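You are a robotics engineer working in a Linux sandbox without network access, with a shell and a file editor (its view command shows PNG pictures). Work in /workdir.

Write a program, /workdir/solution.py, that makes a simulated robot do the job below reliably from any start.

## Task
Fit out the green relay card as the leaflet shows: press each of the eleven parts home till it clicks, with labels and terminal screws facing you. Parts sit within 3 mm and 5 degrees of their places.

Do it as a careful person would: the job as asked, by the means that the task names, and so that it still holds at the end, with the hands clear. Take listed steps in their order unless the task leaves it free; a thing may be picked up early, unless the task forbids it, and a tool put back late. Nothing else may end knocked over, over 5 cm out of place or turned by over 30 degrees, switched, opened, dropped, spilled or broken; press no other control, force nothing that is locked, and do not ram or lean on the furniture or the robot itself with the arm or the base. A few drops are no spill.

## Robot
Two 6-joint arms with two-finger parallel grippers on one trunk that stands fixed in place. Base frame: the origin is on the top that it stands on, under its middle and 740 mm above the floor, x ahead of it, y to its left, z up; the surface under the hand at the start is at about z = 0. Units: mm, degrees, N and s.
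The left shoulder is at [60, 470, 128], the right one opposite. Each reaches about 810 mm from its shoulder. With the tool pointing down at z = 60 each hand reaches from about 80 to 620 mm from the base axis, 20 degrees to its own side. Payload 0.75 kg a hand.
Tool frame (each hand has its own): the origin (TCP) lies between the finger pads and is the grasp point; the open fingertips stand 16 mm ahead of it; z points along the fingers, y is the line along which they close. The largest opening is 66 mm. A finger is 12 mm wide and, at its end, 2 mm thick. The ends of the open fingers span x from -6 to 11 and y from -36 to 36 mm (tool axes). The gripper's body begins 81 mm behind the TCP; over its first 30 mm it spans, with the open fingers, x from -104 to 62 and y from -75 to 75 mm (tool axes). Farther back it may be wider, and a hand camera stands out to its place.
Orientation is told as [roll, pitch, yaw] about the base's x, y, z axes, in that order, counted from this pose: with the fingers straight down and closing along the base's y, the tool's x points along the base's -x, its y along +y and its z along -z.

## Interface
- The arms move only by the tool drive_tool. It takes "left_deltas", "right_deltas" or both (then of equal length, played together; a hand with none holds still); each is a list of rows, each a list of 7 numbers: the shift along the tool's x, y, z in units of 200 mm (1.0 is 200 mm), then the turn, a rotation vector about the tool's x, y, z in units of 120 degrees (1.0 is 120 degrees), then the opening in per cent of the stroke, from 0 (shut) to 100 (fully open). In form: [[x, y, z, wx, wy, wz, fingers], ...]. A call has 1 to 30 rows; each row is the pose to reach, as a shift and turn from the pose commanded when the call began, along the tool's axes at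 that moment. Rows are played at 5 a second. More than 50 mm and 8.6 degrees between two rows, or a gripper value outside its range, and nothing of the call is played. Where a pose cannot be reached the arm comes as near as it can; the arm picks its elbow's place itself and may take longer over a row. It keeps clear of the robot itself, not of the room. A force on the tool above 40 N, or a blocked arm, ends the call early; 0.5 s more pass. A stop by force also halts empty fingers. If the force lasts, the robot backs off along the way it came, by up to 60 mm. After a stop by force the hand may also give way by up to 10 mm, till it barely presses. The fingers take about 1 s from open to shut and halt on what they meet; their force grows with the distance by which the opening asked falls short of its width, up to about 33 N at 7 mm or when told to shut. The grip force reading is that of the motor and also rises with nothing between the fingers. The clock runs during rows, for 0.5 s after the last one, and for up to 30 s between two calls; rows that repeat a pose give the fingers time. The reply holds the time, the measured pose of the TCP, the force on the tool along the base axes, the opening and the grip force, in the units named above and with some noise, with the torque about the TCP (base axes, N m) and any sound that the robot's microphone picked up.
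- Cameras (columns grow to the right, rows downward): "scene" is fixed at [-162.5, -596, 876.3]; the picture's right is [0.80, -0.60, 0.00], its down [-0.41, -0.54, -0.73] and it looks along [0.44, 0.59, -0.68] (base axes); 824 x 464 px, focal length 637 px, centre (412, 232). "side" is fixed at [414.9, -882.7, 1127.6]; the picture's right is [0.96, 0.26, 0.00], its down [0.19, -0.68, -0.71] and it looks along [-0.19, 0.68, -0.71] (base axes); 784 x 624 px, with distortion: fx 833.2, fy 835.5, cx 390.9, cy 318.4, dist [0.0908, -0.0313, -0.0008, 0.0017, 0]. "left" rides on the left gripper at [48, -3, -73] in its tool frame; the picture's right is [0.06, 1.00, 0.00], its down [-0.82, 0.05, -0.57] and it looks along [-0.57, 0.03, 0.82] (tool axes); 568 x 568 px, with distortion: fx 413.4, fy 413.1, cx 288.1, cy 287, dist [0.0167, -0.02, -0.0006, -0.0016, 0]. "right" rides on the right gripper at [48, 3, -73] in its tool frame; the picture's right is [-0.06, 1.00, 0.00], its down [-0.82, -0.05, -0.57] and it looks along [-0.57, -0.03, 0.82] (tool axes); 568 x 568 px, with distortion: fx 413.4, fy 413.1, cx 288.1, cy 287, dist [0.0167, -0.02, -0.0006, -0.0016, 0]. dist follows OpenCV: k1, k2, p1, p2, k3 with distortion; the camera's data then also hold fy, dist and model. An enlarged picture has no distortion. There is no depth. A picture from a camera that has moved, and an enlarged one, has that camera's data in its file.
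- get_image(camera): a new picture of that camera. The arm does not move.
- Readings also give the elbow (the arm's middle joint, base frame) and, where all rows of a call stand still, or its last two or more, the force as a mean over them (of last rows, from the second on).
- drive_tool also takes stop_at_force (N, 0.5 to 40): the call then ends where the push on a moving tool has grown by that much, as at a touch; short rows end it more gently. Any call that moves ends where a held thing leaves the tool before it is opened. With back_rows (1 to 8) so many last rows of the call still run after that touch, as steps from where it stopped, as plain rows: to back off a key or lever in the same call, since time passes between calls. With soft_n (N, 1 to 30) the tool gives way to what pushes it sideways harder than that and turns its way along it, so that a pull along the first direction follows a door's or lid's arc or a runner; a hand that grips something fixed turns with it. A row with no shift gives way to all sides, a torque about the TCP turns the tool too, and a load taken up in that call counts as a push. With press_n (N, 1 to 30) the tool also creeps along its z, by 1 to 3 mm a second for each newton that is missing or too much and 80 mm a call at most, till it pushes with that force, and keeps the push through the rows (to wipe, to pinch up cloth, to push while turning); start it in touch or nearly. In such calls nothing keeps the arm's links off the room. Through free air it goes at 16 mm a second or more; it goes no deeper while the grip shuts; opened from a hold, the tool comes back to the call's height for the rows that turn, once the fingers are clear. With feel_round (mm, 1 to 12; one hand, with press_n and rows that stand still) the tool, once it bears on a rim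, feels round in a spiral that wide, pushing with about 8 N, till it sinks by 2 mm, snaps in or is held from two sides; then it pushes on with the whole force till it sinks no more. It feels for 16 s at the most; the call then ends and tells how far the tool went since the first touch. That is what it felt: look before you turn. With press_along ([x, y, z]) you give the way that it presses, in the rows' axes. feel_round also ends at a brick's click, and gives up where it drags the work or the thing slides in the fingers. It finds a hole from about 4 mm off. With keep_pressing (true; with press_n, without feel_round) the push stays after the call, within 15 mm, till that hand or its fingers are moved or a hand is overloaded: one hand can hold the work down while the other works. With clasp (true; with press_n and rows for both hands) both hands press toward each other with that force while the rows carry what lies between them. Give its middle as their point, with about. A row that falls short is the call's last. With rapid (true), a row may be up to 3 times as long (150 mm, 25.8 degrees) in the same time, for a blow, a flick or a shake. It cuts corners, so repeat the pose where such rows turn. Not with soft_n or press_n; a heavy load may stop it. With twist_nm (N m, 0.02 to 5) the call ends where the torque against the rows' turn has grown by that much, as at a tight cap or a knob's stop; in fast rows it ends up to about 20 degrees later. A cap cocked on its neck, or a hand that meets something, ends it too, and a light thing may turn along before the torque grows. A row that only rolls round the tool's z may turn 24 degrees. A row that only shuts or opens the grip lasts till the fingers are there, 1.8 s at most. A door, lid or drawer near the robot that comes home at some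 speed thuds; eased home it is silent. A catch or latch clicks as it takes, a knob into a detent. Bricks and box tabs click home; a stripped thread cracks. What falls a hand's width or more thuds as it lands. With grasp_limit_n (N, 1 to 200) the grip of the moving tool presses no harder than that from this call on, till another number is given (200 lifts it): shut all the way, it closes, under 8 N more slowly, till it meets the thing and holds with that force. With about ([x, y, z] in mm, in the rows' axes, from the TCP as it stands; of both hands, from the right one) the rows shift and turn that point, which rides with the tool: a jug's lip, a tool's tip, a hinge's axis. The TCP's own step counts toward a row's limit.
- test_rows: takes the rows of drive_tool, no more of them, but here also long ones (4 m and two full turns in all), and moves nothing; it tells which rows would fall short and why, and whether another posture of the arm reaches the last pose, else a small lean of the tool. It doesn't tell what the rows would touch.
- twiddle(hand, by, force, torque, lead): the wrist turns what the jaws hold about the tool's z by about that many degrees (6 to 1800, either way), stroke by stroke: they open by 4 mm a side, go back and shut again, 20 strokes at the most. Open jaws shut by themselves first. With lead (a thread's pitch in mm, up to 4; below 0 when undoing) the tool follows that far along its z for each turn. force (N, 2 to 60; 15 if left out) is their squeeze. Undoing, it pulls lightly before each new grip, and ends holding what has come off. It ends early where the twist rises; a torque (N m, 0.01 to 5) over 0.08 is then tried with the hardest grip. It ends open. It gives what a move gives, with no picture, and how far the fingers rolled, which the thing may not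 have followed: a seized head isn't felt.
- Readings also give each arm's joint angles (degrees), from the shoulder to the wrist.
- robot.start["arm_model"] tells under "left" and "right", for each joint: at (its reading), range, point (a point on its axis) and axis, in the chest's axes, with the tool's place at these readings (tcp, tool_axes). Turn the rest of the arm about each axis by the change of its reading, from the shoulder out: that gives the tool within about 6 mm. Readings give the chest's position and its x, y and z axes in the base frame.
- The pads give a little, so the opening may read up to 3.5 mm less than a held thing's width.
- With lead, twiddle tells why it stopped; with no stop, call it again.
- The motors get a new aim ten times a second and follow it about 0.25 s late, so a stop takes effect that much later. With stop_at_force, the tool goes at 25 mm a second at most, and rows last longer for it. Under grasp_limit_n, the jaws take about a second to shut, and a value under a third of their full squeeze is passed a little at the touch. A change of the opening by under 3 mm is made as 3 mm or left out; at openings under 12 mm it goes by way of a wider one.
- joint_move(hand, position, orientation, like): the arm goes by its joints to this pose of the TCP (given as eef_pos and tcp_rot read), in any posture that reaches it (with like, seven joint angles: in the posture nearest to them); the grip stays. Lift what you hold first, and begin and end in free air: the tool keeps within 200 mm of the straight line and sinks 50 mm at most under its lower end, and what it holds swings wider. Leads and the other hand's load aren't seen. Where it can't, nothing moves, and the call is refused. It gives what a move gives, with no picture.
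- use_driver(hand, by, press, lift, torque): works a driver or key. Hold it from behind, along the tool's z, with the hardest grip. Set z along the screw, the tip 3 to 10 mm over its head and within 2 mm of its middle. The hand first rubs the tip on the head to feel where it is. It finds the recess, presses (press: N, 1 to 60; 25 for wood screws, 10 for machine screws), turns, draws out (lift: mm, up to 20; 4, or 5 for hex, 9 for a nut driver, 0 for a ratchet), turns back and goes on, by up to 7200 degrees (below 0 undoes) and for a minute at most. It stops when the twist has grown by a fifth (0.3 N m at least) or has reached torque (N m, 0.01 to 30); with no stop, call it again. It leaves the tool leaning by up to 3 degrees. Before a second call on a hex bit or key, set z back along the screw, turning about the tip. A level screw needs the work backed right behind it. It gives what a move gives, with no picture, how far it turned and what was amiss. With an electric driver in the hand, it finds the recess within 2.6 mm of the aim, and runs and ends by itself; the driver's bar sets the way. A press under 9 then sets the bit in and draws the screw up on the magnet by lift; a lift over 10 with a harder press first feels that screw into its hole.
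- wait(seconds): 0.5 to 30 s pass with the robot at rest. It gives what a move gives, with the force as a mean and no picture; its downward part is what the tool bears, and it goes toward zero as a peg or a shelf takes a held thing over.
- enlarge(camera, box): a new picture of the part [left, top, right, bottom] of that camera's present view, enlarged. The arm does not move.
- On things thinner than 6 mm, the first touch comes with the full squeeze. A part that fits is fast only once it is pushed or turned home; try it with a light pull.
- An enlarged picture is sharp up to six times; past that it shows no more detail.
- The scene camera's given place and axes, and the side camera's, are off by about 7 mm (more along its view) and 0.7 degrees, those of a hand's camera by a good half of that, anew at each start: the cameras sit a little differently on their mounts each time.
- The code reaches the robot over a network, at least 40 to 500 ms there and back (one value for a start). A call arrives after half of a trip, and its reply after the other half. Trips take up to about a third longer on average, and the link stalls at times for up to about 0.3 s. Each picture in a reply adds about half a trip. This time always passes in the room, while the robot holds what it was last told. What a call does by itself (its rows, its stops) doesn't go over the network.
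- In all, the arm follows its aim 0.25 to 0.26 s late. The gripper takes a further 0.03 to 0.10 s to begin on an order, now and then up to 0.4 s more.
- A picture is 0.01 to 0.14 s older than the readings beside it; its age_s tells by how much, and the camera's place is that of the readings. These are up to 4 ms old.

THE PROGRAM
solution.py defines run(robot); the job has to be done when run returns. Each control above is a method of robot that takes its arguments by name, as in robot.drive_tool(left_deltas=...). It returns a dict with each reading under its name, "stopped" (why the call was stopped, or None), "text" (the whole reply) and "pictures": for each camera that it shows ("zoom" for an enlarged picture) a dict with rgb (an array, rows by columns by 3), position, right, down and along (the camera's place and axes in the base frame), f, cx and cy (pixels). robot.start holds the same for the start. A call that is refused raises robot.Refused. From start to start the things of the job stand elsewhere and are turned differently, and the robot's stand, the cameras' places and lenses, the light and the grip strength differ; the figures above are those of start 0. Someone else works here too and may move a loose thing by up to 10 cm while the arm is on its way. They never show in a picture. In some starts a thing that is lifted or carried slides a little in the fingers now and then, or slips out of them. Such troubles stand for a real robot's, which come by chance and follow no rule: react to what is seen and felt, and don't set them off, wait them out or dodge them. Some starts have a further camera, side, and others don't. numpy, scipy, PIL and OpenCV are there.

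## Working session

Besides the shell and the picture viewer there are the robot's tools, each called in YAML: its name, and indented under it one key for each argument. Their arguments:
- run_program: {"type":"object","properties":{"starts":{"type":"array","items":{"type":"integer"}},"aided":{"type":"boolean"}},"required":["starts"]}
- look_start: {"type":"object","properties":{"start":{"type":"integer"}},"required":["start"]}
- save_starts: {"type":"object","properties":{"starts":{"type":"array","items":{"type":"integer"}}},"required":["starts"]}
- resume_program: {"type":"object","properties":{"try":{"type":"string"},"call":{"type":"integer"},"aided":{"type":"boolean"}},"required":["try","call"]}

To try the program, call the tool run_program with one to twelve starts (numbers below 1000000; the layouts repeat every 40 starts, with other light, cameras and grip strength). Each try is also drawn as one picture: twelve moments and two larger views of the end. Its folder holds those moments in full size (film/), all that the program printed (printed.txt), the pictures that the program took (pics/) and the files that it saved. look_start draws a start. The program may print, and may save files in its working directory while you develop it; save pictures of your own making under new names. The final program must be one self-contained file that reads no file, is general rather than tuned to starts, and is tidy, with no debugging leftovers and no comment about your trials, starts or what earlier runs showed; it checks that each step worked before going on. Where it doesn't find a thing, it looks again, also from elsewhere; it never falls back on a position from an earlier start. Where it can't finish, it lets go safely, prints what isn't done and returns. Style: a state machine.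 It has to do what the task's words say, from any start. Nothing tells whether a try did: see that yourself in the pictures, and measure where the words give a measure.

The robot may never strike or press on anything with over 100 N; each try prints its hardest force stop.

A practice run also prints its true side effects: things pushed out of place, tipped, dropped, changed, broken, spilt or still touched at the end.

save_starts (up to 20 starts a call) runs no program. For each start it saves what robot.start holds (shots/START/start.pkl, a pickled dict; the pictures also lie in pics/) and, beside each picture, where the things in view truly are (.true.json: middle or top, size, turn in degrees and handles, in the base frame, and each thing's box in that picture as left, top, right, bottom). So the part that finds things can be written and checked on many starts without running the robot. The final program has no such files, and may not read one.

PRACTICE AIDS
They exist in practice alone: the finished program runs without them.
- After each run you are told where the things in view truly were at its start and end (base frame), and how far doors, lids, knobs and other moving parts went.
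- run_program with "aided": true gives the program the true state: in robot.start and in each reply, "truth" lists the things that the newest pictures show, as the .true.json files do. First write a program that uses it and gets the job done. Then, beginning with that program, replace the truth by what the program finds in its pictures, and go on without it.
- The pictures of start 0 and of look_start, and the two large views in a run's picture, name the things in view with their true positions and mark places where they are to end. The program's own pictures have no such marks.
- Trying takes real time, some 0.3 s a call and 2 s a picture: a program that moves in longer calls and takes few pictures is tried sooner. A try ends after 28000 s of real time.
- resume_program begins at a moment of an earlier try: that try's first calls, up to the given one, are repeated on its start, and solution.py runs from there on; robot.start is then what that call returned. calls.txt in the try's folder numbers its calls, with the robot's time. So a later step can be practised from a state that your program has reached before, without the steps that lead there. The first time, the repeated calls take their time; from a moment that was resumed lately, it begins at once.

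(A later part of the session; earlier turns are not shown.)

```bash
cd /workdir/src; cat s65_find.py s66_detect.py s70_bench.py
```

```text
from s60_motion import *


# ---------------------------------------------------------------- finding large things

TABLE = np.array([(-30, -400), (600, 560)])
PLAN_GRAIN = 4.0
PLAN = np.stack(np.meshgrid(np.arange(-60, 660, PLAN_GRAIN), np.arange(-640, 640, PLAN_GRAIN)), -1)


def colour_plan(shots, colour, height):
    """A plan of the table: where a colour shows at that height (up to 1) and where not (down to -1)."""
    points = np.dstack([PLAN, np.full(PLAN.shape[:2], height)])
    total, count = np.zeros((2, *PLAN.shape[:2]), np.float32)
    for shot in shots:
        pixels, valid = shot.colours(points)
        valid &= norm(points - shot.camera[:3, 3]) < 600
        total += valid * (2 * likeness(pixels, COLOUR[colour]) - 1)
        count += valid
    return total / np.maximum(count, 1)


def find_slab(plan, size, yaws):
    """The score and pose of the rectangle that stands out best in a colour plan."""
    steps = np.arange(-int(norm(size) / 2 / PLAN_GRAIN) - 5, int(norm(size) / 2 / PLAN_GRAIN) + 6) * PLAN_GRAIN
    grid = np.stack(np.meshgrid(steps, steps), -1)
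    found = []
    for yaw in yaws:
        beyond = (np.abs(grid @ rot(EZ * yaw)[:2, :2]) - np.array(size) / 2).max(-1)
        inside, ring = beyond <= 0, (beyond > 2) & (beyond < 18)
        _, score, _, (column, row) = cv2.minMaxLoc(cv2.filter2D(
            plan, -1, 0.6 * inside / inside.sum() - 0.4 * ring / ring.sum(), borderType=cv2.BORDER_CONSTANT))
        found.append((score, pose(rot(EZ * yaw), (*PLAN[row, column], 0))))
    return max(found, key=lambda entry: entry[0])


def find_card(shot, expected):
    """The card in a shot that shows most of it, or None."""
    def guesses():
        if expected is not None:
            yield expected
        slab = find_slab(colour_plan([shot], 'board', BOARD_TOP), (240, 170), np.arange(0, 180, 6) * DEG)[1]
        for offset in ((0, 0, 0), (0, 0, 20), (0, 0, -20), (0, 15, 0), (0, -15, 0)):
            yield slab @ shift(offset)
            yield slab @ turn(EZ * np.pi) @ shift(offset)

    for guess in guesses():
        fit = fit_shape([shot], CARD, guess, [20, 16, 12, 8, 4, 2, 1], 2, belief(30, 0.1))
        if fit.quality > 0.35:
            fit = fit_shape([shot], CARD, fit.frame, [6, 4, 2, 1, 1], 2, belief(30, 0.1))
        if fit.quality > 0.62 and fit.support > 600:
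            return fit
    return None


def colour_balance(shot, card):
    """The gains that take a camera's colour cast out, going by the grey sockets."""
    points = np.array([(x + step, 55, 26) for x in SOCKETS_X for step in range(-16, 17, 4)])
    pixels, shown = shot.colours(apply(card, points))
    if shown.sum() < 8:
        return shot.pictures[0].balance
    colour = np.median(pixels[shown], 0)
    return shot.pictures[0].balance * np.exp(HUE[COLOUR['socket']] - colour + colour.mean())


def find_box(shots, shape, colour):
    """The holder or the tray, or None."""
    plan = colour_plan(shots, colour, 0.85 * shape.high[2])
    score, frame = find_slab(plan, (shape.high - shape.low)[:2], np.arange(0, 180, 5) * DEG)
    if score < 0.45:
        return None
    return Thing(shape, fit_shape(shots, shape, frame, [8, 5, 3, 2], 4, belief((10, 10, 0.1), (1e-3, 1e-3, 0.2))).frame)


def find_leaflets(shots, card):
    """The leaflets that stand behind the card, and the wall behind them."""
    behind = PLAN[..., 0] - card[0, 3]
    plan = colour_plan(shots, 'white', 3) * (behind > 100) * (behind < 270) * (PLAN[..., 1] < card[1, 3] + 305)
    things = []
    while len(things) < 2:
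        score, foot = find_slab(plan, (12, 420), np.arange(-8, 9) * DEG)
        if things and score < 0.04:
            break
        things.append(Thing(LEAFLET, foot @ shift(-7, 0, 0) @ LEAFLET_SLOPE))
        plan = plan * (np.abs(PLAN[..., 1] - foot[1, 3]) > 330)
    return things + [Thing(WALL, shift(things[0].frame[0, 3] + 185, 0, 0))]
from s65_find import *


# ---------------------------------------------------------------- finding parts

LYING = belief((6, 6, 1.5), (1.5 * DEG, 1.5 * DEG, 15 * DEG))
ANYHOW = belief(10, 15 * DEG)


def among(shot, things, middle, radius):
    """A shot as a view in which these things may hide what lies within radius of middle."""
    eye = shot.camera[:3, 3]
    near = [thing for thing in things
            if norm(np.cross(thing.middle - eye, unit(middle - eye))) < thing.shape.radius + radius]
    return View(shot.camera, shot.pictures, shot.blockers + [(thing.shape, thing.frame, -0.3) for thing in near])


def corner_map(logs, weights, sigma):
    """Where a picture has edges in more than one direction."""
    du, dv = (cv2.Sobel(logs, cv2.CV_32F, *order, scale=1 / 8) for order in ((1, 0), (0, 1)))
    products = np.dstack([dot(du, du), dot(du, dv), dot(dv, dv)])
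    energy = products[..., 0] + products[..., 2]
    strong = np.maximum(energy - 4 * np.median(energy), 0) / (energy + 1e-9)
    uu, uv, vv = cv2.split(cv2.GaussianBlur(products * (weights * strong / (energy + 0.003))[..., None], (0, 0), sigma))
    return 4 * (uu + vv - np.hypot(uu - vv, 2 * uv))


class Lookout:
    """Tells where a shot shows something that the known things do not account for."""

    def __init__(self, shot, things):
        self.shot, picture = shot, shot.pictures[0]
        steps = np.arange(0.5, picture.size[0] - 1, 2)
        grid = np.stack(np.meshgrid(steps, steps), -1)
        self.logs = np.log(picture.sample(grid, 1.4) + DARK_FLOOR)
        self.rays = unit(np.dstack([(grid - picture.centre) / picture.f, np.ones(grid.shape[:2])])) @ shot.camera[:3, :3].T
        self.points = shot.camera[:3, 3] + self.rays * (shot.camera[2, 3] - 10) / np.maximum(-self.rays[..., 2:], 0.01)
        self.clearness = (np.clip((560 - norm(self.points - shot.camera[:3, 3])) / 400, 0, 1) * -self.rays[..., 2]) ** 0.3
        self.weights = ((self.points[..., :2] > TABLE[0]) & (self.points[..., :2] < TABLE[1])).all(-1).astype(np.float32)
        self.expected = np.full(grid.shape[:2], UNKNOWN)
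        for shape, frame, margin in shot.blockers:
            self.blank(Thing(shape, frame), margin + 1)
        for thing in things:
            if thing.shape in (CARD, HOLDER, TRAY):
                self.expected = np.minimum(self.expected, self.render(thing, 0))
            else:
                self.blank(thing, 3 + 0.04 * thing.shape.radius)

    def render(self, thing, margin):
        rays = self.rays[1::3, 1::3]
        hit = thing.shape.cast(apply(inv(thing.frame), self.shot.camera[:3, 3]),
                               rays.reshape(-1, 3) @ thing.frame[:3, :3], margin, False)[1]
        return cv2.resize(thing.shape.colours[hit].reshape(rays.shape[:2]).astype(np.uint8),
                          self.weights.shape, interpolation=cv2.INTER_NEAREST)

    def blank(self, thing, margin):
        self.weights *= self.render(thing, margin) == UNKNOWN

    def hints(self, kind):
        """Places where a part of this kind may lie: their promise, this shot and the point."""
        if kind.colour:
            alike = likeness(LOG_PALETTE, COLOUR[kind.colour]) > 0.2
            alike[UNKNOWN] = False
        else:
            alike = np.arange(UNKNOWN + 1) < UNKNOWN
        weights = self.weights * (1 - 0.9 * cv2.dilate(alike[self.expected].astype(np.float32), np.ones((7, 7))))
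        sigma = 0.3 * kind.shape.radius
        if kind.colour:
            suits = likeness(self.logs, COLOUR[kind.colour], 0.5) ** 2
            promise = cv2.GaussianBlur(suits * weights, (0, 0), sigma) * np.sqrt(np.maximum(
                corner_map(self.logs, self.weights * cv2.dilate(suits, np.ones((5, 5))), sigma), 0))
        else:
            promise = corner_map(self.logs, weights, sigma)
        size = 2 * int(sigma) + 1
        peaks = (promise == cv2.dilate(promise, np.ones((size, size)))) & (promise > 0.02)
        whole = cv2.GaussianBlur(self.weights, (0, 0), 1.5 * sigma, borderType=cv2.BORDER_CONSTANT)
        return [(value, self.shot, point) for value, point in zip((promise * self.clearness * whole ** 2)[peaks], self.points[peaks])]


def standing(down):
    """Axes that point this direction of a thing straight down."""
    return Rotation.align_vectors([-EZ], [down])[0].as_matrix()


def spread_directions(count):
    heights = (2 * np.arange(count) + 1) / count - 1
    angles = np.arange(count) * np.pi * (3 - np.sqrt(5))
    return np.c_[np.sqrt(1 - heights[:, None] ** 2) * np.c_[np.cos(angles), np.sin(angles)], heights]


def guesses(view, kind, point, radius, downs, floor):
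    """The poses, along the line of sight to point, in which a kind's outline suits a view best."""
    shape, eye = kind.shape, view.camera[:3, 3]
    heights = floor + ((shape.corners - shape.middle) @ np.transpose(downs)).max(0)
    middles = eye + np.outer(eye[2] - heights, point - eye) / (eye[2] - point[2])
    grain = max(shape.radius / 28, 0.9 * norm(point - eye) / view.pictures[0].f)
    window = Window(view, view.pictures[0], middles[heights.argmax()], 1.15 * shape.radius + radius + 3, grain)
    found = []
    for down, middle in zip(downs, middles):
        upright = pose(standing(down)) @ shift(-shape.middle)
        turned = sorted((window.match(shape, pose(rot(EZ * yaw), middle) @ upright, radius)
                         for yaw in np.arange(0, 360, 12) * DEG), key=lambda entry: -entry[0])
        found += [(score - 0.015 * min(rank, 5), frame) for rank, (score, frame) in enumerate(turned)]
    return [frame for _, frame in distinct(kind, found, 7)]


def distinct(kind, ways, count):
    """The best few of these rated poses that differ in how the part is turned."""
    best = []
    for rating, frame in sorted(ways, key=lambda way: -way[0]):
        if len(best) < count and all(kind.gap(frame, other)[1] > 28 * DEG for _, other in best):
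            best.append((rating, frame))
    return best


def rated(views, kind, frame, prior):
    """A rating (0 to 1) and the pose for a part that is fitted to these views."""
    shape, spacing = kind.shape, kind.shape.radius / 16
    frame = fit_shape(views, shape, frame, [4, 3, 2, 1.5], spacing, prior).frame
    fits = [fit_shape([view], shape, frame, [2.5, 1.5, 0.8], spacing, belief(2, 1.5 * DEG)) for view in views]
    marks = np.array([fit.quality for fit in fits])
    if shape.opaque.any():
        marks += 0.35 * ([view.colour_match(shape, fit.frame, kind.colour) for view, fit in zip(views, fits)] - marks)
    seen = np.array([fit.support / max(fit.quality, 0.01) for fit in fits])
    unusual = 0.08 * (frame[2, 2] < -0.9)
    return marks @ seen / max(seen.sum(), 4.5 * shape.radius * len(views)) - unusual, frame


def readings(views, kind, point, radius, downs, floor=0.0):
    """The ways in which a part may lie near point, with their ratings, the best one first."""
    ways = [rated(views, kind, frame, ANYHOW if floor else LYING)
            for frame in guesses(views[0], kind, point, radius, downs, floor)]
    loose = [rated(views, kind, frame, ANYHOW) for _, frame in distinct(kind, ways, 3)]
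    return distinct(kind, ways + [(rating - 0.04, frame) for rating, frame in loose], 4)


def best_views(shots, things, middle, radius, count):
    """The views that show a place best."""
    probes = middle + radius * 0.7 * spread_directions(12) * (1, 1, 0.3)
    views = [among(shot, things, middle, radius + 10) for shot in shots]
    worth = np.array([view.colours(probes)[1].mean() ** 2 / norm(view.camera[:3, 3] - middle) for view in views])
    return [views[index] for index in np.argsort(-worth)[:count] if worth[index] > 0.5 * worth.max()]


def floor_at(things, point):
    """The height of what lies under a point."""
    above = np.r_[point[:2], 60]
    return max([0] + [60 - thing.shape.cast(apply(inv(thing.frame), above), -thing.frame[None, 2, :3])[0][0]
                      for thing in things if thing.shape in (CARD, HOLDER, TRAY)])


def fits_in(kind, frame, blocks):
    """Whether a part could lie there: on something, and not inside anything."""
    shape = kind.shape
    points = np.vstack([shape.corners, shape.middle + 0.5 * (shape.corners - shape.middle), shape.middle])
    return -9 < clearance(frame, balls(points, 0), blocks)[0] < 9


def candidates(lookouts, things, blocks, kind, wanted):
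    """Where parts of a kind seem to lie: ratings and poses, the best one first."""
    found, tried = [], []
    radius = kind.shape.radius
    for _, shot, point in sorted((hint for lookout in lookouts for hint in lookout.hints(kind)), key=lambda hint: -hint[0]):
        eye = shot.camera[:3, 3]
        if any(norm(np.cross(place - eye, unit(point - eye))) < reach for place, reach in tried):
            continue
        view = among(shot, things, point, 2 * radius)
        ways = readings([view], kind, point, 0.75 * radius, kind.rests(), 0.7 * floor_at(things, point))
        middle = apply(ways[0][1], kind.shape.middle)
        if ways[0][0] > 0.4:
            views = best_views([lookout.shot for lookout in lookouts], things, middle, radius, 3) or [view]
            ways = [rated(views, kind, frame, prior) for _, frame in ways[:3] for prior in (LYING, ANYHOW)]
        found.append(max(((rating * fits_in(kind, frame, blocks), frame) for rating, frame in ways), key=lambda way: way[0]))
        tried.append((middle, 1.1 * radius) if found[-1][0] > 0.62 else (point, 0.5 * radius))
        if sum(rating > 0.76 - 0.02 * len(found) for rating, _ in found) >= wanted or len(found) > 14:
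            break
    return sorted(found, key=lambda way: -way[0])
from s66_detect import *


# ---------------------------------------------------------------- the work place

CELLS = np.array([(x, y, 5.0) for x in range(0, 561, 28) for y in range(-370, 561, 28)])


def as_shape(blocks):
    """Boxes round these blocks, for telling what they hide."""
    return Shape([box(0, 0, *(2 * (b.half[:2] + b.rounding)), -b.half[2], b.half[2], 'black').moved(b.frame)
                  if not b.rounding else cylinder(0, 0, b.rounding, -b.half[2], b.half[2], 'black').moved(b.frame)
                  for b in blocks])


class Bench:
    """What is known of the work place, and how the hands get about in it."""

    def __init__(self, robot):
        self.arms = self.left, self.right = [Arm(robot, side) for side in ('left', 'right')]
        self.calibration = Calibration(self.arms)
        self.things, self.parts = [], []
        self.stand = [rod((0, 0, 0), (0, 0, 38), 52), rod((0, 0, 38), (0, 0, 110), 42),
                      rod((0, 0, 90), (-140, 0, 600), 28)]
        for arm in self.arms:
            foot = arm.linkage.shoulder * (1, 1, 0)
            self.stand += [rod(foot, foot + 22 * EZ, 110), rod(foot, foot + 160 * EZ, 70)]
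        self.out = set(self.arms)

    @property
    def card(self):
        return self.calibration.card

    def other(self, arm):
        return self.right if arm is self.left else self.left

    def arm_blocks(self, arm):
        tool, joints, _ = arm.linkage.chain(arm.joints)
        return [rod(joints[1], joints[2], 60), rod(joints[2], joints[3], 50),
                Block(tool @ shift(-25, 0, -110), np.array([90, 75, 127]))]

    def known(self, without=None):
        """The things whose places are known."""
        things = self.things + self.parts + ([] if self.card is None else [Thing(CARD, self.card)])
        return [thing for thing in things if thing is not without and thing.frame is not None]

    def fixed_blocks(self, without=None):
        return self.stand + [block for thing in self.known(without) for block in blocks_of(thing.shape, thing.frame)]

    def blocks(self, arm, without=None):
        """Everything that an arm has to keep clear of."""
        return self.arm_blocks(self.other(arm)) + self.fixed_blocks(without)

    def go(self, arm, goal, load=None):
        """Takes a hand, with the thing that it holds, to a pose in free air; the other one makes way."""
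        self.park(self.other(arm))
        self.out.add(arm)
        self.follow(arm, goal, load)

    def follow(self, arm, goal, load=None):
        points = hand_balls(max(arm.gap, arm.opening))
        if load:
            points = np.vstack([points, balls(apply(load.frame, grid_points(load.shape.low, load.shape.high, 14)), 0)])
        arm.local_offsets = np.zeros(6)
        stopped = arm.drive(route(arm, goal, points, self.blocks(arm)), 1)
        if stopped:
            raise Trouble('the hand was stopped on its way: ' + stopped)

    def park(self, arm):
        if arm in self.out:
            self.follow(arm, home_pose(arm))
            self.out.remove(arm)

    def look(self, arm, points=None, border=10):
        shot = arm.look(points, border)
        shoulder, elbow = arm.linkage.chain(arm.joints)[1][1:3]
        robot = self.stand + self.arm_blocks(self.other(arm)) + [rod(shoulder, elbow, 45)]
        shot.blockers.append((as_shape(robot), np.eye(4), 0))
        return shot

    def register(self, shot, load=None):
        """Corrects where the hand is by as much of the card as a shot shows.  Gives whether any did."""
        hiding = [(part.shape, part.frame, 2) for part in self.parts if part.frame is not None]
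        hiding += [(load.shape, shot.tool @ load.frame, 3)] if load else []
        view = View(shot.camera, shot.pictures, shot.blockers + hiding)
        fit = fit_shape([view], CARD, self.card, [6, 4, 2, 1, 0.7], 1.5, belief(3, 0.7 * DEG))
        DEV('register', q=fit.quality, support=fit.support, tool=difference(self.card @ inv(fit.frame) @ shot.tool, shot.tool))
        if fit.quality < 0.6 or fit.support < 60:
            return False
        shot.arm.anchor(shot, self.card @ inv(fit.frame))
        return True

    def free_outlooks(self, arm, *arguments):
        tools = outlooks(arm, *arguments)
        return tools[clearance(tools, hand_balls(FULL_GAP)[::3], self.blocks(arm)) > 25]

    def effort(self, arm, tools):
        """About how many seconds the arm needs to get to these poses."""
        return (np.abs(arm.linkage.solve(tools) - arm.joints) * (2.5, 2.5, 2, 2, 2, 1.8)).max(-1)

    def calibrate(self, arm, count):
        """Looks at the card in postures that differ as much as may be.  Gives the shots."""
        shots, postures, seen = [], [], 0
        for attempt in range(count + 6):
            ahead = (260, (60, -90, 210)[attempt % 3], 0)
            tools = self.free_outlooks(arm, ahead if self.card is None else self.card[:3, 3],
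                                       330 if arm is self.right or not seen else 260, (0, 15, 30, 42), 12)
            joints = arm.linkage.solve(tools)
            novelty = np.min([norm(joints - posture) for posture in postures] + [np.full(len(tools), 1.5)], 0)
            steepness = -(tools @ arm.mount)[:, 2, 2]
            best = np.argmax(novelty + 2 * steepness - 0.15 * self.effort(arm, tools))
            postures.append(joints[best])
            self.go(arm, tools[best])
            shots.append(self.look(arm))
            if not self.calibration.has_mount(arm):
                self.calibration.find_mount(arm, shots[-1])
            fit = find_card(arm.placed(shots[-1]), self.card)
            if fit:
                arm.balance = colour_balance(shots[-1], fit.frame)
                for shot in shots:
                    shot.pictures[0].set_balance(arm.balance)
                self.calibration.add(shots[-1], fit)
                seen += 1
            if seen == count:
                return shots
        raise Trouble('the card was not found')

    def sight(self, arm, cameras, cells):
        """How well (0 to 1) each camera pose shows each cell of the table."""
        steps = (np.arange(24) - 11.5) / 18
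        rays = unit(np.dstack([*np.meshgrid(steps, steps, indexing='ij'), np.ones((24, 24))])).reshape(-1, 3)
        free = np.isinf(finger_shape(FULL_GAP).cast(arm.mount[:3, 3], rays @ arm.mount[:3, :3].T, 4)[0]).reshape(24, 24)
        free[[0, -1]] = free[:, [0, -1]] = False
        toward = cells - cameras[:, None, :3, 3]
        seen = toward @ cameras[:, :3, :3]
        at = np.clip(seen[..., :2] / np.maximum(seen[..., 2:], 1) * 18 + 12, 0, 23).astype(int)
        return (free[at[..., 0], at[..., 1]] * np.clip((480 - norm(seen)) / 90, 0, 1)
                * np.clip((-unit(toward)[..., 2] - 0.6) / 0.2, 0, 1))

    def scan(self, arm, cells, need):
        """Yields shots of the table till the cells are seen as well as they need to be."""
        self.park(self.other(arm))
        targets = np.unique(np.round(cells[need > 0.3] / 90) * 90, axis=0)
        tools = self.free_outlooks(arm, targets, 320, (0, 22))
        sights = self.sight(arm, tools @ arm.mount, cells)
        need = need.copy()
        while len(tools) and (sights @ need).max() > 6:
            best = np.argmax(sights @ need / (8 + self.effort(arm, tools)))
            self.go(arm, tools[best])
            shot = self.look(arm)
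            need *= 1 - sights[best] * np.where(shot.unhidden(cells), 1, 0.7)
            yield shot
```

```bash
cd /workdir/src; cat s72_seek.py s75_plan.py s80_handle.py devlog.py
```

```text
from s70_bench import *


# ---------------------------------------------------------------- looking for the parts

def survey(bench):
    """Calibrates both arms, looks the table over and notes what stands on it."""
    bench.things = [Thing(LEAFLET, shift(420, y, 0) @ LEAFLET_SLOPE) for y in (-560, -140, 280)]
    bench.things.append(Thing(WALL, shift(610, 0, 0)))
    shots = []
    for arm, count in ((bench.left, 4), (bench.right, 3)):
        shots += bench.calibrate(arm, count)
        need = own_cells(bench, arm)
        for shot in shots:
            need *= 1 - bench.sight(shot.arm, shot.arm.placed(shot).camera[None], CELLS)[0] * shot.unhidden(CELLS)
        shots += bench.scan(arm, CELLS, need)
    boxes = find_box(shots, HOLDER, 'black'), find_box(shots, TRAY, 'red')
    bench.things = find_leaflets(shots, bench.card) + [thing for thing in boxes if thing]
    spot_parts(bench, shots, 0.45)


def own_cells(bench, arm):
    """1 for the cells of the table on an arm's side, else 0."""
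    bare = np.min([block.distance(CELLS) for block in bench.stand], 0) > 0
    return 1.0 * (bare & ((CELLS[:, 1] > 0) == (arm is bench.left)))


def spot_parts(bench, shots, least):
    """Seeks the missing parts in these shots, the most striking kinds first."""
    lookouts = [Lookout(shot, bench.known()) for shot in shots]
    for kind in sorted(KINDS, key=lambda k: (not k.shape.opaque.any(), k.shape.radius < 25, not k.colour, not k.keyed)):
        missing = [part for part in bench.parts if part.kind is kind and part.frame is None]
        placed = [part for part in bench.parts if part.frame is not None]
        if not missing:
            continue
        blocks = bench.fixed_blocks() + [Block(part.frame @ shift(part.shape.middle), part.shape.high - part.shape.middle)
                                         for part in placed]
        for rating, frame in candidates(lookouts, bench.known(), blocks, kind, len(missing)):
            middle = apply(frame, kind.shape.middle)
            if missing and rating > least and all(norm(middle - part.middle) > 25 for part in placed if part.kind is kind):
                placed.append(missing.pop())
                placed[-1].frame = frame
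                DEV('spotted', kind.name, rating, frame)
                for lookout in lookouts:
                    lookout.blank(placed[-1], 3)


def search(bench, part, last_seen):
    """Looks for a part round where it was last, then all over the table."""
    shots = []
    for reach in (130, 2000):
        near = norm((CELLS - last_seen)[:, :2]) < reach
        for arm in sorted(bench.arms, key=lambda arm: norm(arm.linkage.shoulder - last_seen)):
            for shot in bench.scan(arm, CELLS, near * own_cells(bench, arm)):
                shots.append(shot)
                spot_parts(bench, [shot], 0.66)
                if part.frame is not None:
                    return
        spot_parts(bench, shots, 0.55 if reach < 200 else 0.42)
        if part.frame is not None:
            return
    raise Trouble('it is nowhere to be seen')


def close_view(bench, part, earlier):
    """A view of a part from close by, and from another side than the earlier ones."""
    middle, radius = part.middle, part.shape.radius
    others = bench.known(part)
    probes = apply(part.frame, part.shape.middle + (part.shape.high - part.shape.middle) * spread_directions(14))
    choices = []
    for arm in bench.arms:
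        tools = bench.free_outlooks(arm, middle, 190, (22, 40))
        eyes = (tools @ arm.mount)[:, :3, 3]
        worth = {tuple(eye): among(View(shift(eye), []), others, middle, radius).unhidden(probes).mean()
                 + sum(min(norm(eye - view.camera[:3, 3]), 170) / 200 for view in earlier) + norm((eye - middle)[:2]) / 400
                 for eye in np.unique(eyes.round(), axis=0)}
        bias = 0.15 * (arm in bench.out) - norm(arm.linkage.shoulder - middle) / 600
        choices += [(worth[tuple(eye)] + bias - 0.06 * effort, arm, tool)
                    for eye, tool, effort in zip(eyes.round(), tools, bench.effort(arm, tools))]
    if not choices:
        raise Trouble('it lies out of reach')
    _, arm, tool = max(choices, key=lambda choice: choice[0])
    arm.opening = FULL_GAP
    bench.go(arm, tool)
    shot = bench.look(arm, middle + (radius + 35) * spread_directions(20))
    bench.register(shot)
    for thing in others:
        if isinstance(thing, Part) and not thing.home or thing.shape is HOLDER:
            refresh(bench, shot, thing)
    return among(shot, others, middle, radius + 30)


def refresh(bench, shot, thing):
    """Sets a thing's place by a shot, if it shows there."""
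    view = among(shot, bench.known(thing), thing.middle, thing.shape.radius)
    fit = fit_shape([view], thing.shape, thing.frame, [4, 2.5, 1.5, 1], 1.5, belief((3, 3, 1), 0.7 * DEG))
    if fit.quality > 0.6 and fit.support > 60:
        thing.frame = fit.frame


def inspect(bench, part):
    """Looks at a part till it is clear how it lies.  Gives whether it is there at all."""
    kind, views = part.kind, []
    ways = [(0, part.frame)]
    for _ in range(3):
        views.insert(0, close_view(bench, part, views))
        lowest = apply(part.frame, kind.shape.corners)[:, 2].min()
        arguments = views, kind, part.middle, 14
        ways = [rated(views, kind, frame, LYING) for _, frame in ways]
        ways = distinct(kind, ways + readings(*arguments, kind.rests(), lowest * (lowest > 5)), 4)
        if 0.42 < ways[0][0] < 0.7 and kind.shape.radius < 25:
            ways = distinct(kind, ways + readings(*arguments, spread_directions(70), max(lowest, 1)), 4)
        DEV('inspect', kind.name, [float(w[0]) for w in ways], ways[0][1], moved=kind.gap(ways[0][1], part.frame))
        SNAP(f'inspect {ways[0][0]:.2f}', views[0], kind.shape, ways[0][1])
        if ways[0][0] < 0.45:
            return False
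        part.frame = ways[0][1]
        if ways[0][0] > 0.62 and all(rating < ways[0][0] - 0.1 / len(views) for rating, _ in ways[1:]):
            return True
    return ways[0][0] > 0.52
from s72_seek import *


# ---------------------------------------------------------------- choosing a grasp

MOST_TILT = 56 * DEG
FINGER_PLAY = (7, 4.5, 2.5)


@dataclass
class Move:
    """How an arm is to take a part, and where to."""
    cost: float
    arm: Arm
    hold: Hold
    grasp: np.ndarray   # the tool's pose in the part's frame
    opening: float
    target: np.ndarray
    seats: bool


def bearings(kind):
    """For each way in which the fingers may lie on a part: the hold, and the tool's pose in the part's frame."""
    holds, grasps = [], []
    for hold, sign, angle in itertools.product(kind.holds, (1, -1), np.arange(0, 360, 5) * DEG):
        across = sign * np.eye(3)[hold.axis]
        ahead = rot(across * angle) @ np.eye(3)[hold.axis - 1]
        holds.append(hold)
        grasps.append(pose(np.c_[np.cross(across, ahead), across, ahead], hold.middle) @ shift(-TIP))
    return holds, np.array(grasps)


def way_out(tool):
    """The direction nearest to straight up in which the open fingers slide off a part."""
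    return unit(EZ - tool[2, 1] * tool[:3, 1])


def strain(arm, tools, tilt_weight):
    """The cost of holding a hand in these poses; infinite where the arm cannot."""
    tilt = np.arccos(np.clip(-tools[..., 2, 2], -1, 1))
    costs = np.full(tilt.shape, np.inf)
    upright = tools[tilt < MOST_TILT]
    room = np.minimum(*(slack(arm, arm.linkage.solve(shift(0, 0, rise) @ upright)) for rise in (0, 35)))
    costs[tilt < MOST_TILT] = np.where(room > 0, np.exp(-np.abs(room) / (8 * DEG)), np.inf)
    return costs + tilt_weight * tilt ** 2 + 8 * tools[..., 2, 1] ** 2


def crowding(room, least, scale):
    return np.where(room > least, 3 * np.exp(-np.abs(room - least) / scale), np.inf)


def body_crowding(tools, costs, blocks):
    """The costs with that of the room for the gripper's body added."""
    costs, open_to = costs.copy(), np.isfinite(costs)
    costs[open_to] += crowding(clearance(tools[open_to], BODY_BALLS, blocks), 0, 4)
    return costs


def place_tips(kind, hold, grasp, stations, seats):
    """Shifts a grasp over the held faces to where it grips well and has room.

    The stations are the part's poses, each with the blocks round it.  Gives the cost, the grasp and the opening.
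    """
    plane = np.delete(np.eye(3), hold.axis, 0)
    half = plane @ hold.half
    offsets = np.stack(np.meshgrid(*np.linspace(-np.maximum(0.8 * half, 4), np.maximum(0.8 * half, 4), 11).T), -1).reshape(-1, 2)
    edge = offsets[:, None] + np.outer(np.linspace(-5, 5, 15), plane @ grasp[:3, 0])
    touch = np.clip((half - np.abs(edge)).min(-1) / min(3.5, half.min()), 0, 1)
    contact = (edge * touch[..., None]).sum(1) / np.maximum(touch.sum(1), 1e-6)[:, None]
    costs = np.where(touch.mean(1) > 0.08, hold.cost - 0.8 * np.log(touch.mean(1) + 1e-6), np.inf)
    costs += 0.4 * dot(contact / half, contact / half)
    if seats:
        costs += 0.04 * norm((hold.middle + contact @ plane - kind.crown) * (1, 1, 0) @ plane.T) ** 2
    grasps = np.array([shift(offset @ plane) @ grasp for offset in offsets])
    for frame, _ in stations:
        costs[clearance(frame @ grasps, finger_balls(hold.width)[::2], []) < -0.5] = np.inf
    grasps, costs = grasps[np.isfinite(costs)], costs[np.isfinite(costs)]
    if not len(costs):
        return np.inf, grasp, FULL_GAP
    openings = np.minimum(hold.width + 2 * np.array(FINGER_PLAY), FULL_GAP)
    for frame, blocks in stations[::-1]:
        blocks = [block for block in blocks + blocks_of(kind.shape, frame) if block.distance(frame[None, :3, 3])[0] < 90]
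        rooms = np.array([clearance(frame @ grasps, finger_balls(opening), blocks, -9, 6) for opening in openings])
        costs = costs + crowding(rooms, 0.3, 1.5).min(0)
    best = costs.argmin()
    return costs[best], grasps[best], openings[rooms[:, best].argmax()]


class Planner:
    """Finds the next move for a part: into its seat, or to a spot from where that can be done."""

    def __init__(self, bench, part, seat, failures):
        self.bench, self.part, self.kind = bench, part, part.kind
        self.holds, self.grasps = bearings(part.kind)
        self.blocks = bench.fixed_blocks(part)
        self.seats = [seat @ twin for twin in part.kind.twins]
        self.random = np.random.default_rng(len(failures))
        self.hold_costs = np.array([hold.cost for hold in self.holds])
        self.take = self.costs_at(part.frame, 0.6)
        for arm, tool in failures:
            alike = [apart(tool, part.frame @ grasp) < np.array([25, 25 * DEG]) for grasp in self.grasps]
            self.take[bench.arms.index(arm)] += 2.0 * np.all(alike, 1)
        self.fit = np.array([self.costs_at(frame, 3.0) for frame in self.seats])

    def costs_at(self, frame, tilt_weight):
        """For each arm and bearing: the cost of holding the part in this pose."""
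        tools = frame @ self.grasps
        return np.array([body_crowding(tools, strain(arm, tools, tilt_weight), self.blocks) for arm in self.bench.arms])

    def best_move(self, source, targets, costs, seats, tries):
        """The best move by costs for each target, arm and bearing, once the fingers' room is counted in."""
        best = None
        costs = costs + self.hold_costs
        queue = costs.min((0, 1))
        for _ in range(tries):
            index = queue.argmin()
            if queue[index] >= (best.cost if best else np.inf):
                break
            target, arm = np.unravel_index(costs[..., index].argmin(), costs.shape[:2])
            hold, stations = self.holds[index], [(source, self.blocks), (targets[target], self.blocks)]
            extra, grasp, opening = place_tips(self.kind, hold, self.grasps[index], stations, seats)
            cost = costs[target, arm, index] + extra - hold.cost
            if cost < (best.cost if best else np.inf):
                best = Move(cost, self.bench.arms[arm], hold, grasp, opening, targets[target], seats)
            queue += min(extra - hold.cost, 2) / 2 * (np.abs(self.grasps[:, :3, 1:3] - self.grasps[index, :3, 1:3]).max((1, 2)) < 0.2)
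            queue[index] = np.inf
        return best

    def into_seat(self, source, take, tries):
        return self.best_move(source, self.seats, take + self.fit, True, tries)

    def spots(self, count):
        """Poses in which the part could be laid down on free table, and what speaks against each."""
        shape = self.kind.shape
        places = self.random.uniform((70, -280, 8), (450, 380, 8), (count, 3))
        room = np.min([block.distance(places) for block in self.blocks], 0) - shape.radius
        places, room = places[room > 12], room[room > 12]
        rests = np.array(self.kind.rests())
        present = np.max([rests @ twin[:3, :3] @ -self.part.frame[2, :3] for twin in self.kind.twins], 0)
        chances = 1 + len(rests) * (present == present.max())
        chosen = self.random.choice(len(rests), len(places), p=chances / chances.sum())
        uprights = [shift(0, 0, max((shape.corners - shape.middle) @ down)) @ pose(standing(down)) @ shift(-shape.middle)
                    for down in rests]
        frames = np.array([pose(rot(EZ * self.random.uniform(0, 2 * np.pi)), place * (1, 1, 0)) @ uprights[rest]
                           for place, rest in zip(places, chosen)])
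        return frames, 1.5 * np.exp(-room / 20) + 1.5 * (present < present.max())[chosen]

    def rough_costs(self, frames, costs):
        """For each pose of the part: the least cost of holding it there too, by the joints alone."""
        least = np.full(len(frames), np.inf)
        for arm, row in zip(self.bench.arms, costs + self.hold_costs):
            usable = np.flatnonzero(np.isfinite(row))
            for first in range(0, len(usable), 20):
                some = usable[first:first + 20]
                tools = frames[:, None] @ self.grasps[some]
                low = (tools[..., 2, :3] @ BODY_CORNERS.T).min(-1) + tools[..., 2, 3] < 6
                least = np.minimum(least, np.where(low, np.inf, strain(arm, tools, 0.6) + row[some]).min(1))
        return least

    def by_way_of_table(self):
        """The first of two moves, with the cost of both."""
        take = self.take.copy()
        for index in np.flatnonzero(np.isfinite(take).any(0)):
            if index % 2:
                take[:, index] = np.inf
            else:
                take[:, index] += place_tips(self.kind, self.holds[index], self.grasps[index],
                                             [(self.part.frame, self.blocks)], False)[0] - self.hold_costs[index]
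        frames, against = self.spots(5000)
        rough = against + self.rough_costs(frames, take) + np.minimum(self.rough_costs(frames, self.fit.min(0)), 30)
        take = np.where(np.isfinite(take), self.take, np.inf)
        moves = []
        for index in np.argsort(rough)[:min(np.isfinite(rough).sum(), 150)]:
            there = self.costs_at(frames[index], 0.6)
            onward = min((there + self.fit + self.hold_costs).min(), 30)
            moves.append((against[index] + (take + there + self.hold_costs).min() + onward, onward, index, there))
        best = None
        for _, onward, index, there in sorted(moves, key=lambda entry: entry[0])[:4]:
            move = self.best_move(self.part.frame, [frames[index]], (take + there)[None], False, 6)
            if move:
                second = self.into_seat(frames[index], there, 3)
                move.cost += against[index] + (second.cost if second else 30)
                best = move if best is None or move.cost < best.cost else best
        return best

    def next_move(self):
        direct = self.into_seat(self.part.frame, self.take, 30)
        if direct and direct.cost < 5:
            return direct
        return min(filter(None, (direct, self.by_way_of_table())), key=lambda move: move.cost, default=None)
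from s75_plan import *


# ---------------------------------------------------------------- handling a part

def heights(frame, points):
    return apply(frame, points[:, :3])[:, 2]


def surroundings(shape, frame, border):
    return apply(frame, shape.middle) + (shape.radius + border) * spread_directions(20)


def pick(bench, part, move):
    """Takes a part off the table.  Gives it as a thing in the tool's frame."""
    arm, kind = move.arm, part.kind
    fingers = finger_balls(move.opening)
    goal = part.frame @ move.grasp
    up = way_out(goal)
    depth = (heights(part.frame, kind.shape.corners).max() - heights(goal, fingers).min()) / up[2]
    arm.opening = move.opening
    bench.go(arm, shift(up * (depth + 22)) @ goal)
    shot = bench.look(arm, surroundings(kind.shape, part.frame, 14))
    view = among(shot, bench.known(part), part.middle, kind.shape.radius + 10)
    rating, frame = rated([view], kind, part.frame, belief((4, 4, 2), (DEG, DEG, 3 * DEG)))
    DEV('pregrasp', rating, difference(frame, part.frame))
    SNAP(f'pregrasp {rating:.2f}', view, kind.shape, frame)
    if rating < 0.5 or kind.gap(frame, part.frame)[1] > 12 * DEG:
        raise Trouble('it no longer lies as it did')

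    goal = frame @ move.grasp
    play = (move.opening - move.hold.width) / 2
    arm.line_up(shift(up * (depth + 2)) @ goal, min(play / 2.5, kind.shape.radius / 12))
    to_table = heights(part.frame @ move.grasp, fingers).min() < 1.5
    arm.move(shift(-up * 1.5 * to_table) @ goal)
    DEV('down', arm.miss(), to_table=to_table, force=arm.force)
    if -arm.miss()[2] > 3 + 1.5 * to_table:
        raise Trouble('the fingers did not get down beside it')
    held = inv(arm.tool) @ frame
    arm.grip(0)
    DEV('shut', arm.gap, arm.squeeze, arm.miss(), width=move.hold.width)
    arm.move(shift(up * (depth + 8)) @ arm.tool, stride=9)
    DEV('lifted', arm.gap, arm.squeeze)
    if not holding(arm, move.hold):
        raise Trouble('the fingers did not get hold of it')
    return Thing(kind.shape, centred(held, move.hold))


def holding(arm, hold):
    return max(hold.width - 5, 1) < arm.gap < hold.width + 3


def centred(held, hold):
    """A part's pose in the tool's frame once the fingers have squared it up."""
    normal = held[:3, hold.axis] * np.sign(held[1, hold.axis])
    middle = apply(held, hold.middle)
    return pose(rot(np.cross(normal, EY)), middle * (1, 0, 1)) @ shift(-middle) @ held


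def check_load(bench, arm, kind, load, over_card):
    """Looks how the part sits in the fingers, and where the card is."""
    shot = bench.look(arm, surroundings(load.shape, arm.tool @ load.frame, 45 if over_card else 10))
    if over_card and not bench.register(shot, load):
        raise Trouble('the card does not show as it should')
    prior = belief((3, 0.7, 3), np.array([1.5, 8, 1.5]) * DEG, shot.tool[:3, :3])

    def reading(angle, slide):
        return rated([shot], kind, shot.tool @ pose(rot(EY * angle * DEG), TIP + slide) @ shift(-TIP) @ load.frame, prior)

    ways = [reading(angle, 0) for angle in (0, -6, 6)]
    if max(way[0] for way in ways) < 0.68:
        ways += [reading(angle, 5 * slide) for angle in (0, -15, 15, -30, 30) for slide in (0, EX, -EX, EZ, -EZ)]
    rating, frame = max(ways, key=lambda way: way[0])
    DEV('in hand', rating, len(ways), slip=difference(inv(shot.tool) @ frame, load.frame), gap=arm.gap)
    SNAP(f'held {rating:.2f}', shot, kind.shape, frame)
    if rating < 0.45:
        raise Trouble('it has turned in the fingers')
    load.frame = inv(shot.tool) @ frame


def let_go(arm, move):
    """Opens the fingers a little and draws them off the part."""
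    arm.push = 0.0
    arm.grip(move.hold.width + 7)
    arm.move(shift(way_out(arm.tool) * 35) @ arm.goal, 7)


def set_down(bench, part, move, load):
    """Lays the held part on the table."""
    arm = move.arm
    bench.go(arm, shift(0, 0, 18) @ move.target @ inv(load.frame), load)
    check_load(bench, arm, part.kind, load, False)
    goal = move.target @ inv(load.frame)
    arm.land(shift(0, 0, 4) @ goal, 14 * EZ, 2.5)
    arm.move(shift(0, 0, -1) @ goal, 2.5)
    DEV('set down', arm.miss(), force=arm.force)
    part.frame = arm.tool @ load.frame
    let_go(arm, move)


def seat_error(kind, frame, seat):
    """How a pose differs from the seated one, along the card's axes."""
    return min((difference(inv(seat) @ frame @ twin, np.eye(4)) for twin in kind.twins), key=lambda step: norm(step[3:]))


def enter(bench, part, move, load):
    """Sets the held part into the mouth of its socket."""
    arm, kind = move.arm, part.kind
    bench.go(arm, shift(0, 0, kind.travel + 8) @ move.target @ inv(load.frame), load)
    arm.heard = ''
    for attempt in range(9):
        if attempt % 3 == 0:
            check_load(bench, arm, kind, load, True)
        aside = 0.9 * (attempt > 1) * rot(EZ * 2.4 * attempt)[0]
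        goal, foot = shift(aside) @ move.target @ inv(load.frame), load.frame[:3, 3]
        arm.land(shift(0, 0, kind.travel + 2) @ goal, 12 * EZ, 0.6, foot)
        stopped = arm.move(shift(0, 0, kind.travel - 5) @ goal, 3)
        height = seat_error(kind, arm.tool @ load.frame, move.target)[2]
        DEV('enter', seat_error(kind, arm.tool @ load.frame, move.target), force=arm.force, stopped=stopped)
        if stopped:
            raise Trouble('the hand was stopped: ' + stopped)
        if height < kind.travel - 2.5:
            return
        arm.move(shift(0, 0, kind.travel + 8) @ goal, 7)
    raise Trouble('it does not go into its socket')


def bear_down(arm, goal, point, forces):
    """Presses straight down at a point on the tool, harder and harder.  Gives whether it clicked."""
    arm.push_point = point
    for arm.push in forces:
        stopped = arm.drive([goal], 2)
        DEV('   press', arm.push, arm.miss(point), force=arm.force, gap=arm.gap, snap='heard: snap' in arm.heard, stopped=stopped)
        if stopped or 'heard: snap' in arm.heard or arm.force[2] > 35:
            break
    arm.push = 0.0
    arm.drive([shift(0, 0, max(-arm.miss(point)[2], 0)) @ arm.goal], 2)
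    return 'heard: snap' in arm.heard


def press_held(part, move, load):
    """Presses the part home through the grip and lets go.  Gives whether it clicked."""
    arm = move.arm
    goal = shift(0, 0, (move.target @ inv(load.frame) - arm.goal)[2, 3]) @ arm.goal
    arm.move(goal, 3, 0)
    clicked = bear_down(arm, goal, load.frame[:3, 3], np.arange(0, 45, 4))
    part.frame = arm.tool @ load.frame
    DEV('pressed', clicked, seat_error(part.kind, part.frame, move.target))
    let_go(arm, move)
    return clicked


def measure_seat(bench, arm, part, seat):
    """Looks how a part sits on its socket.  Gives its error, or None if it is not there."""
    shot = bench.look(arm, surroundings(part.shape, seat, 35))
    bench.register(shot)
    view = among(shot, bench.known(part), part.middle, part.shape.radius + 10)
    rating, frame = max((rated([view], part.kind, start, belief((1, 1, 5), 5 * DEG))
                         for start in (seat, part.frame, shift(0, 0, 3) @ seat)), key=lambda way: way[0])
    DEV('seat', rating, seat_error(part.kind, frame, seat))
    SNAP(f'seat {rating:.2f}', view, part.shape, frame)
    if rating < 0.5:
        return None
    part.frame = frame
    return seat_error(part.kind, frame, seat)
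import numpy as np,time,cv2
T0=time.time(); N=[0]; ON=[True]; CALLS=[0]
def fmt(v):
    if isinstance(v,np.ndarray) or isinstance(v,(list,tuple)) and v and isinstance(v[0],(float,np.floating)):
        v=np.array(v,float)
        if v.shape==(4,4): v=np.r_[v[:3,3],cv2.Rodrigues(v[:3,:3].copy())[0].ravel()]
        if v.shape==(6,): v=v*[1,1,1,57.3,57.3,57.3]; return '['+' '.join(f'{x:.1f}' for x in v[:3])+' | '+' '.join(f'{x:.1f}' for x in v[3:])+']'
        return '['+' '.join(f'{x:.2f}' if abs(x)<2 else f'{x:.1f}' for x in v.ravel())+']'
    return f'{v:.2f}' if isinstance(v,(float,np.floating)) else str(v)
def DEV(*a,**k):
    if ON[0]:
        with open('log.txt','a') as f: print(f'{time.time()-T0:4.0f} #{CALLS[0]}',*map(fmt,a),*(f'{n}={fmt(v)}' for n,v in k.items()),file=f)
def SNAP(tag,view,shape,frame):
    if not ON[0]: return
    import ex
    N[0]+=1; cv2.imwrite(f'x{N[0]:03d}_{tag.split()[0]}.jpg',ex.crop(view,[(shape,frame)],380,half=1.35*shape.radius+8,label=f'{N[0]} {tag}')); DEV('   snap',N[0],tag)
```

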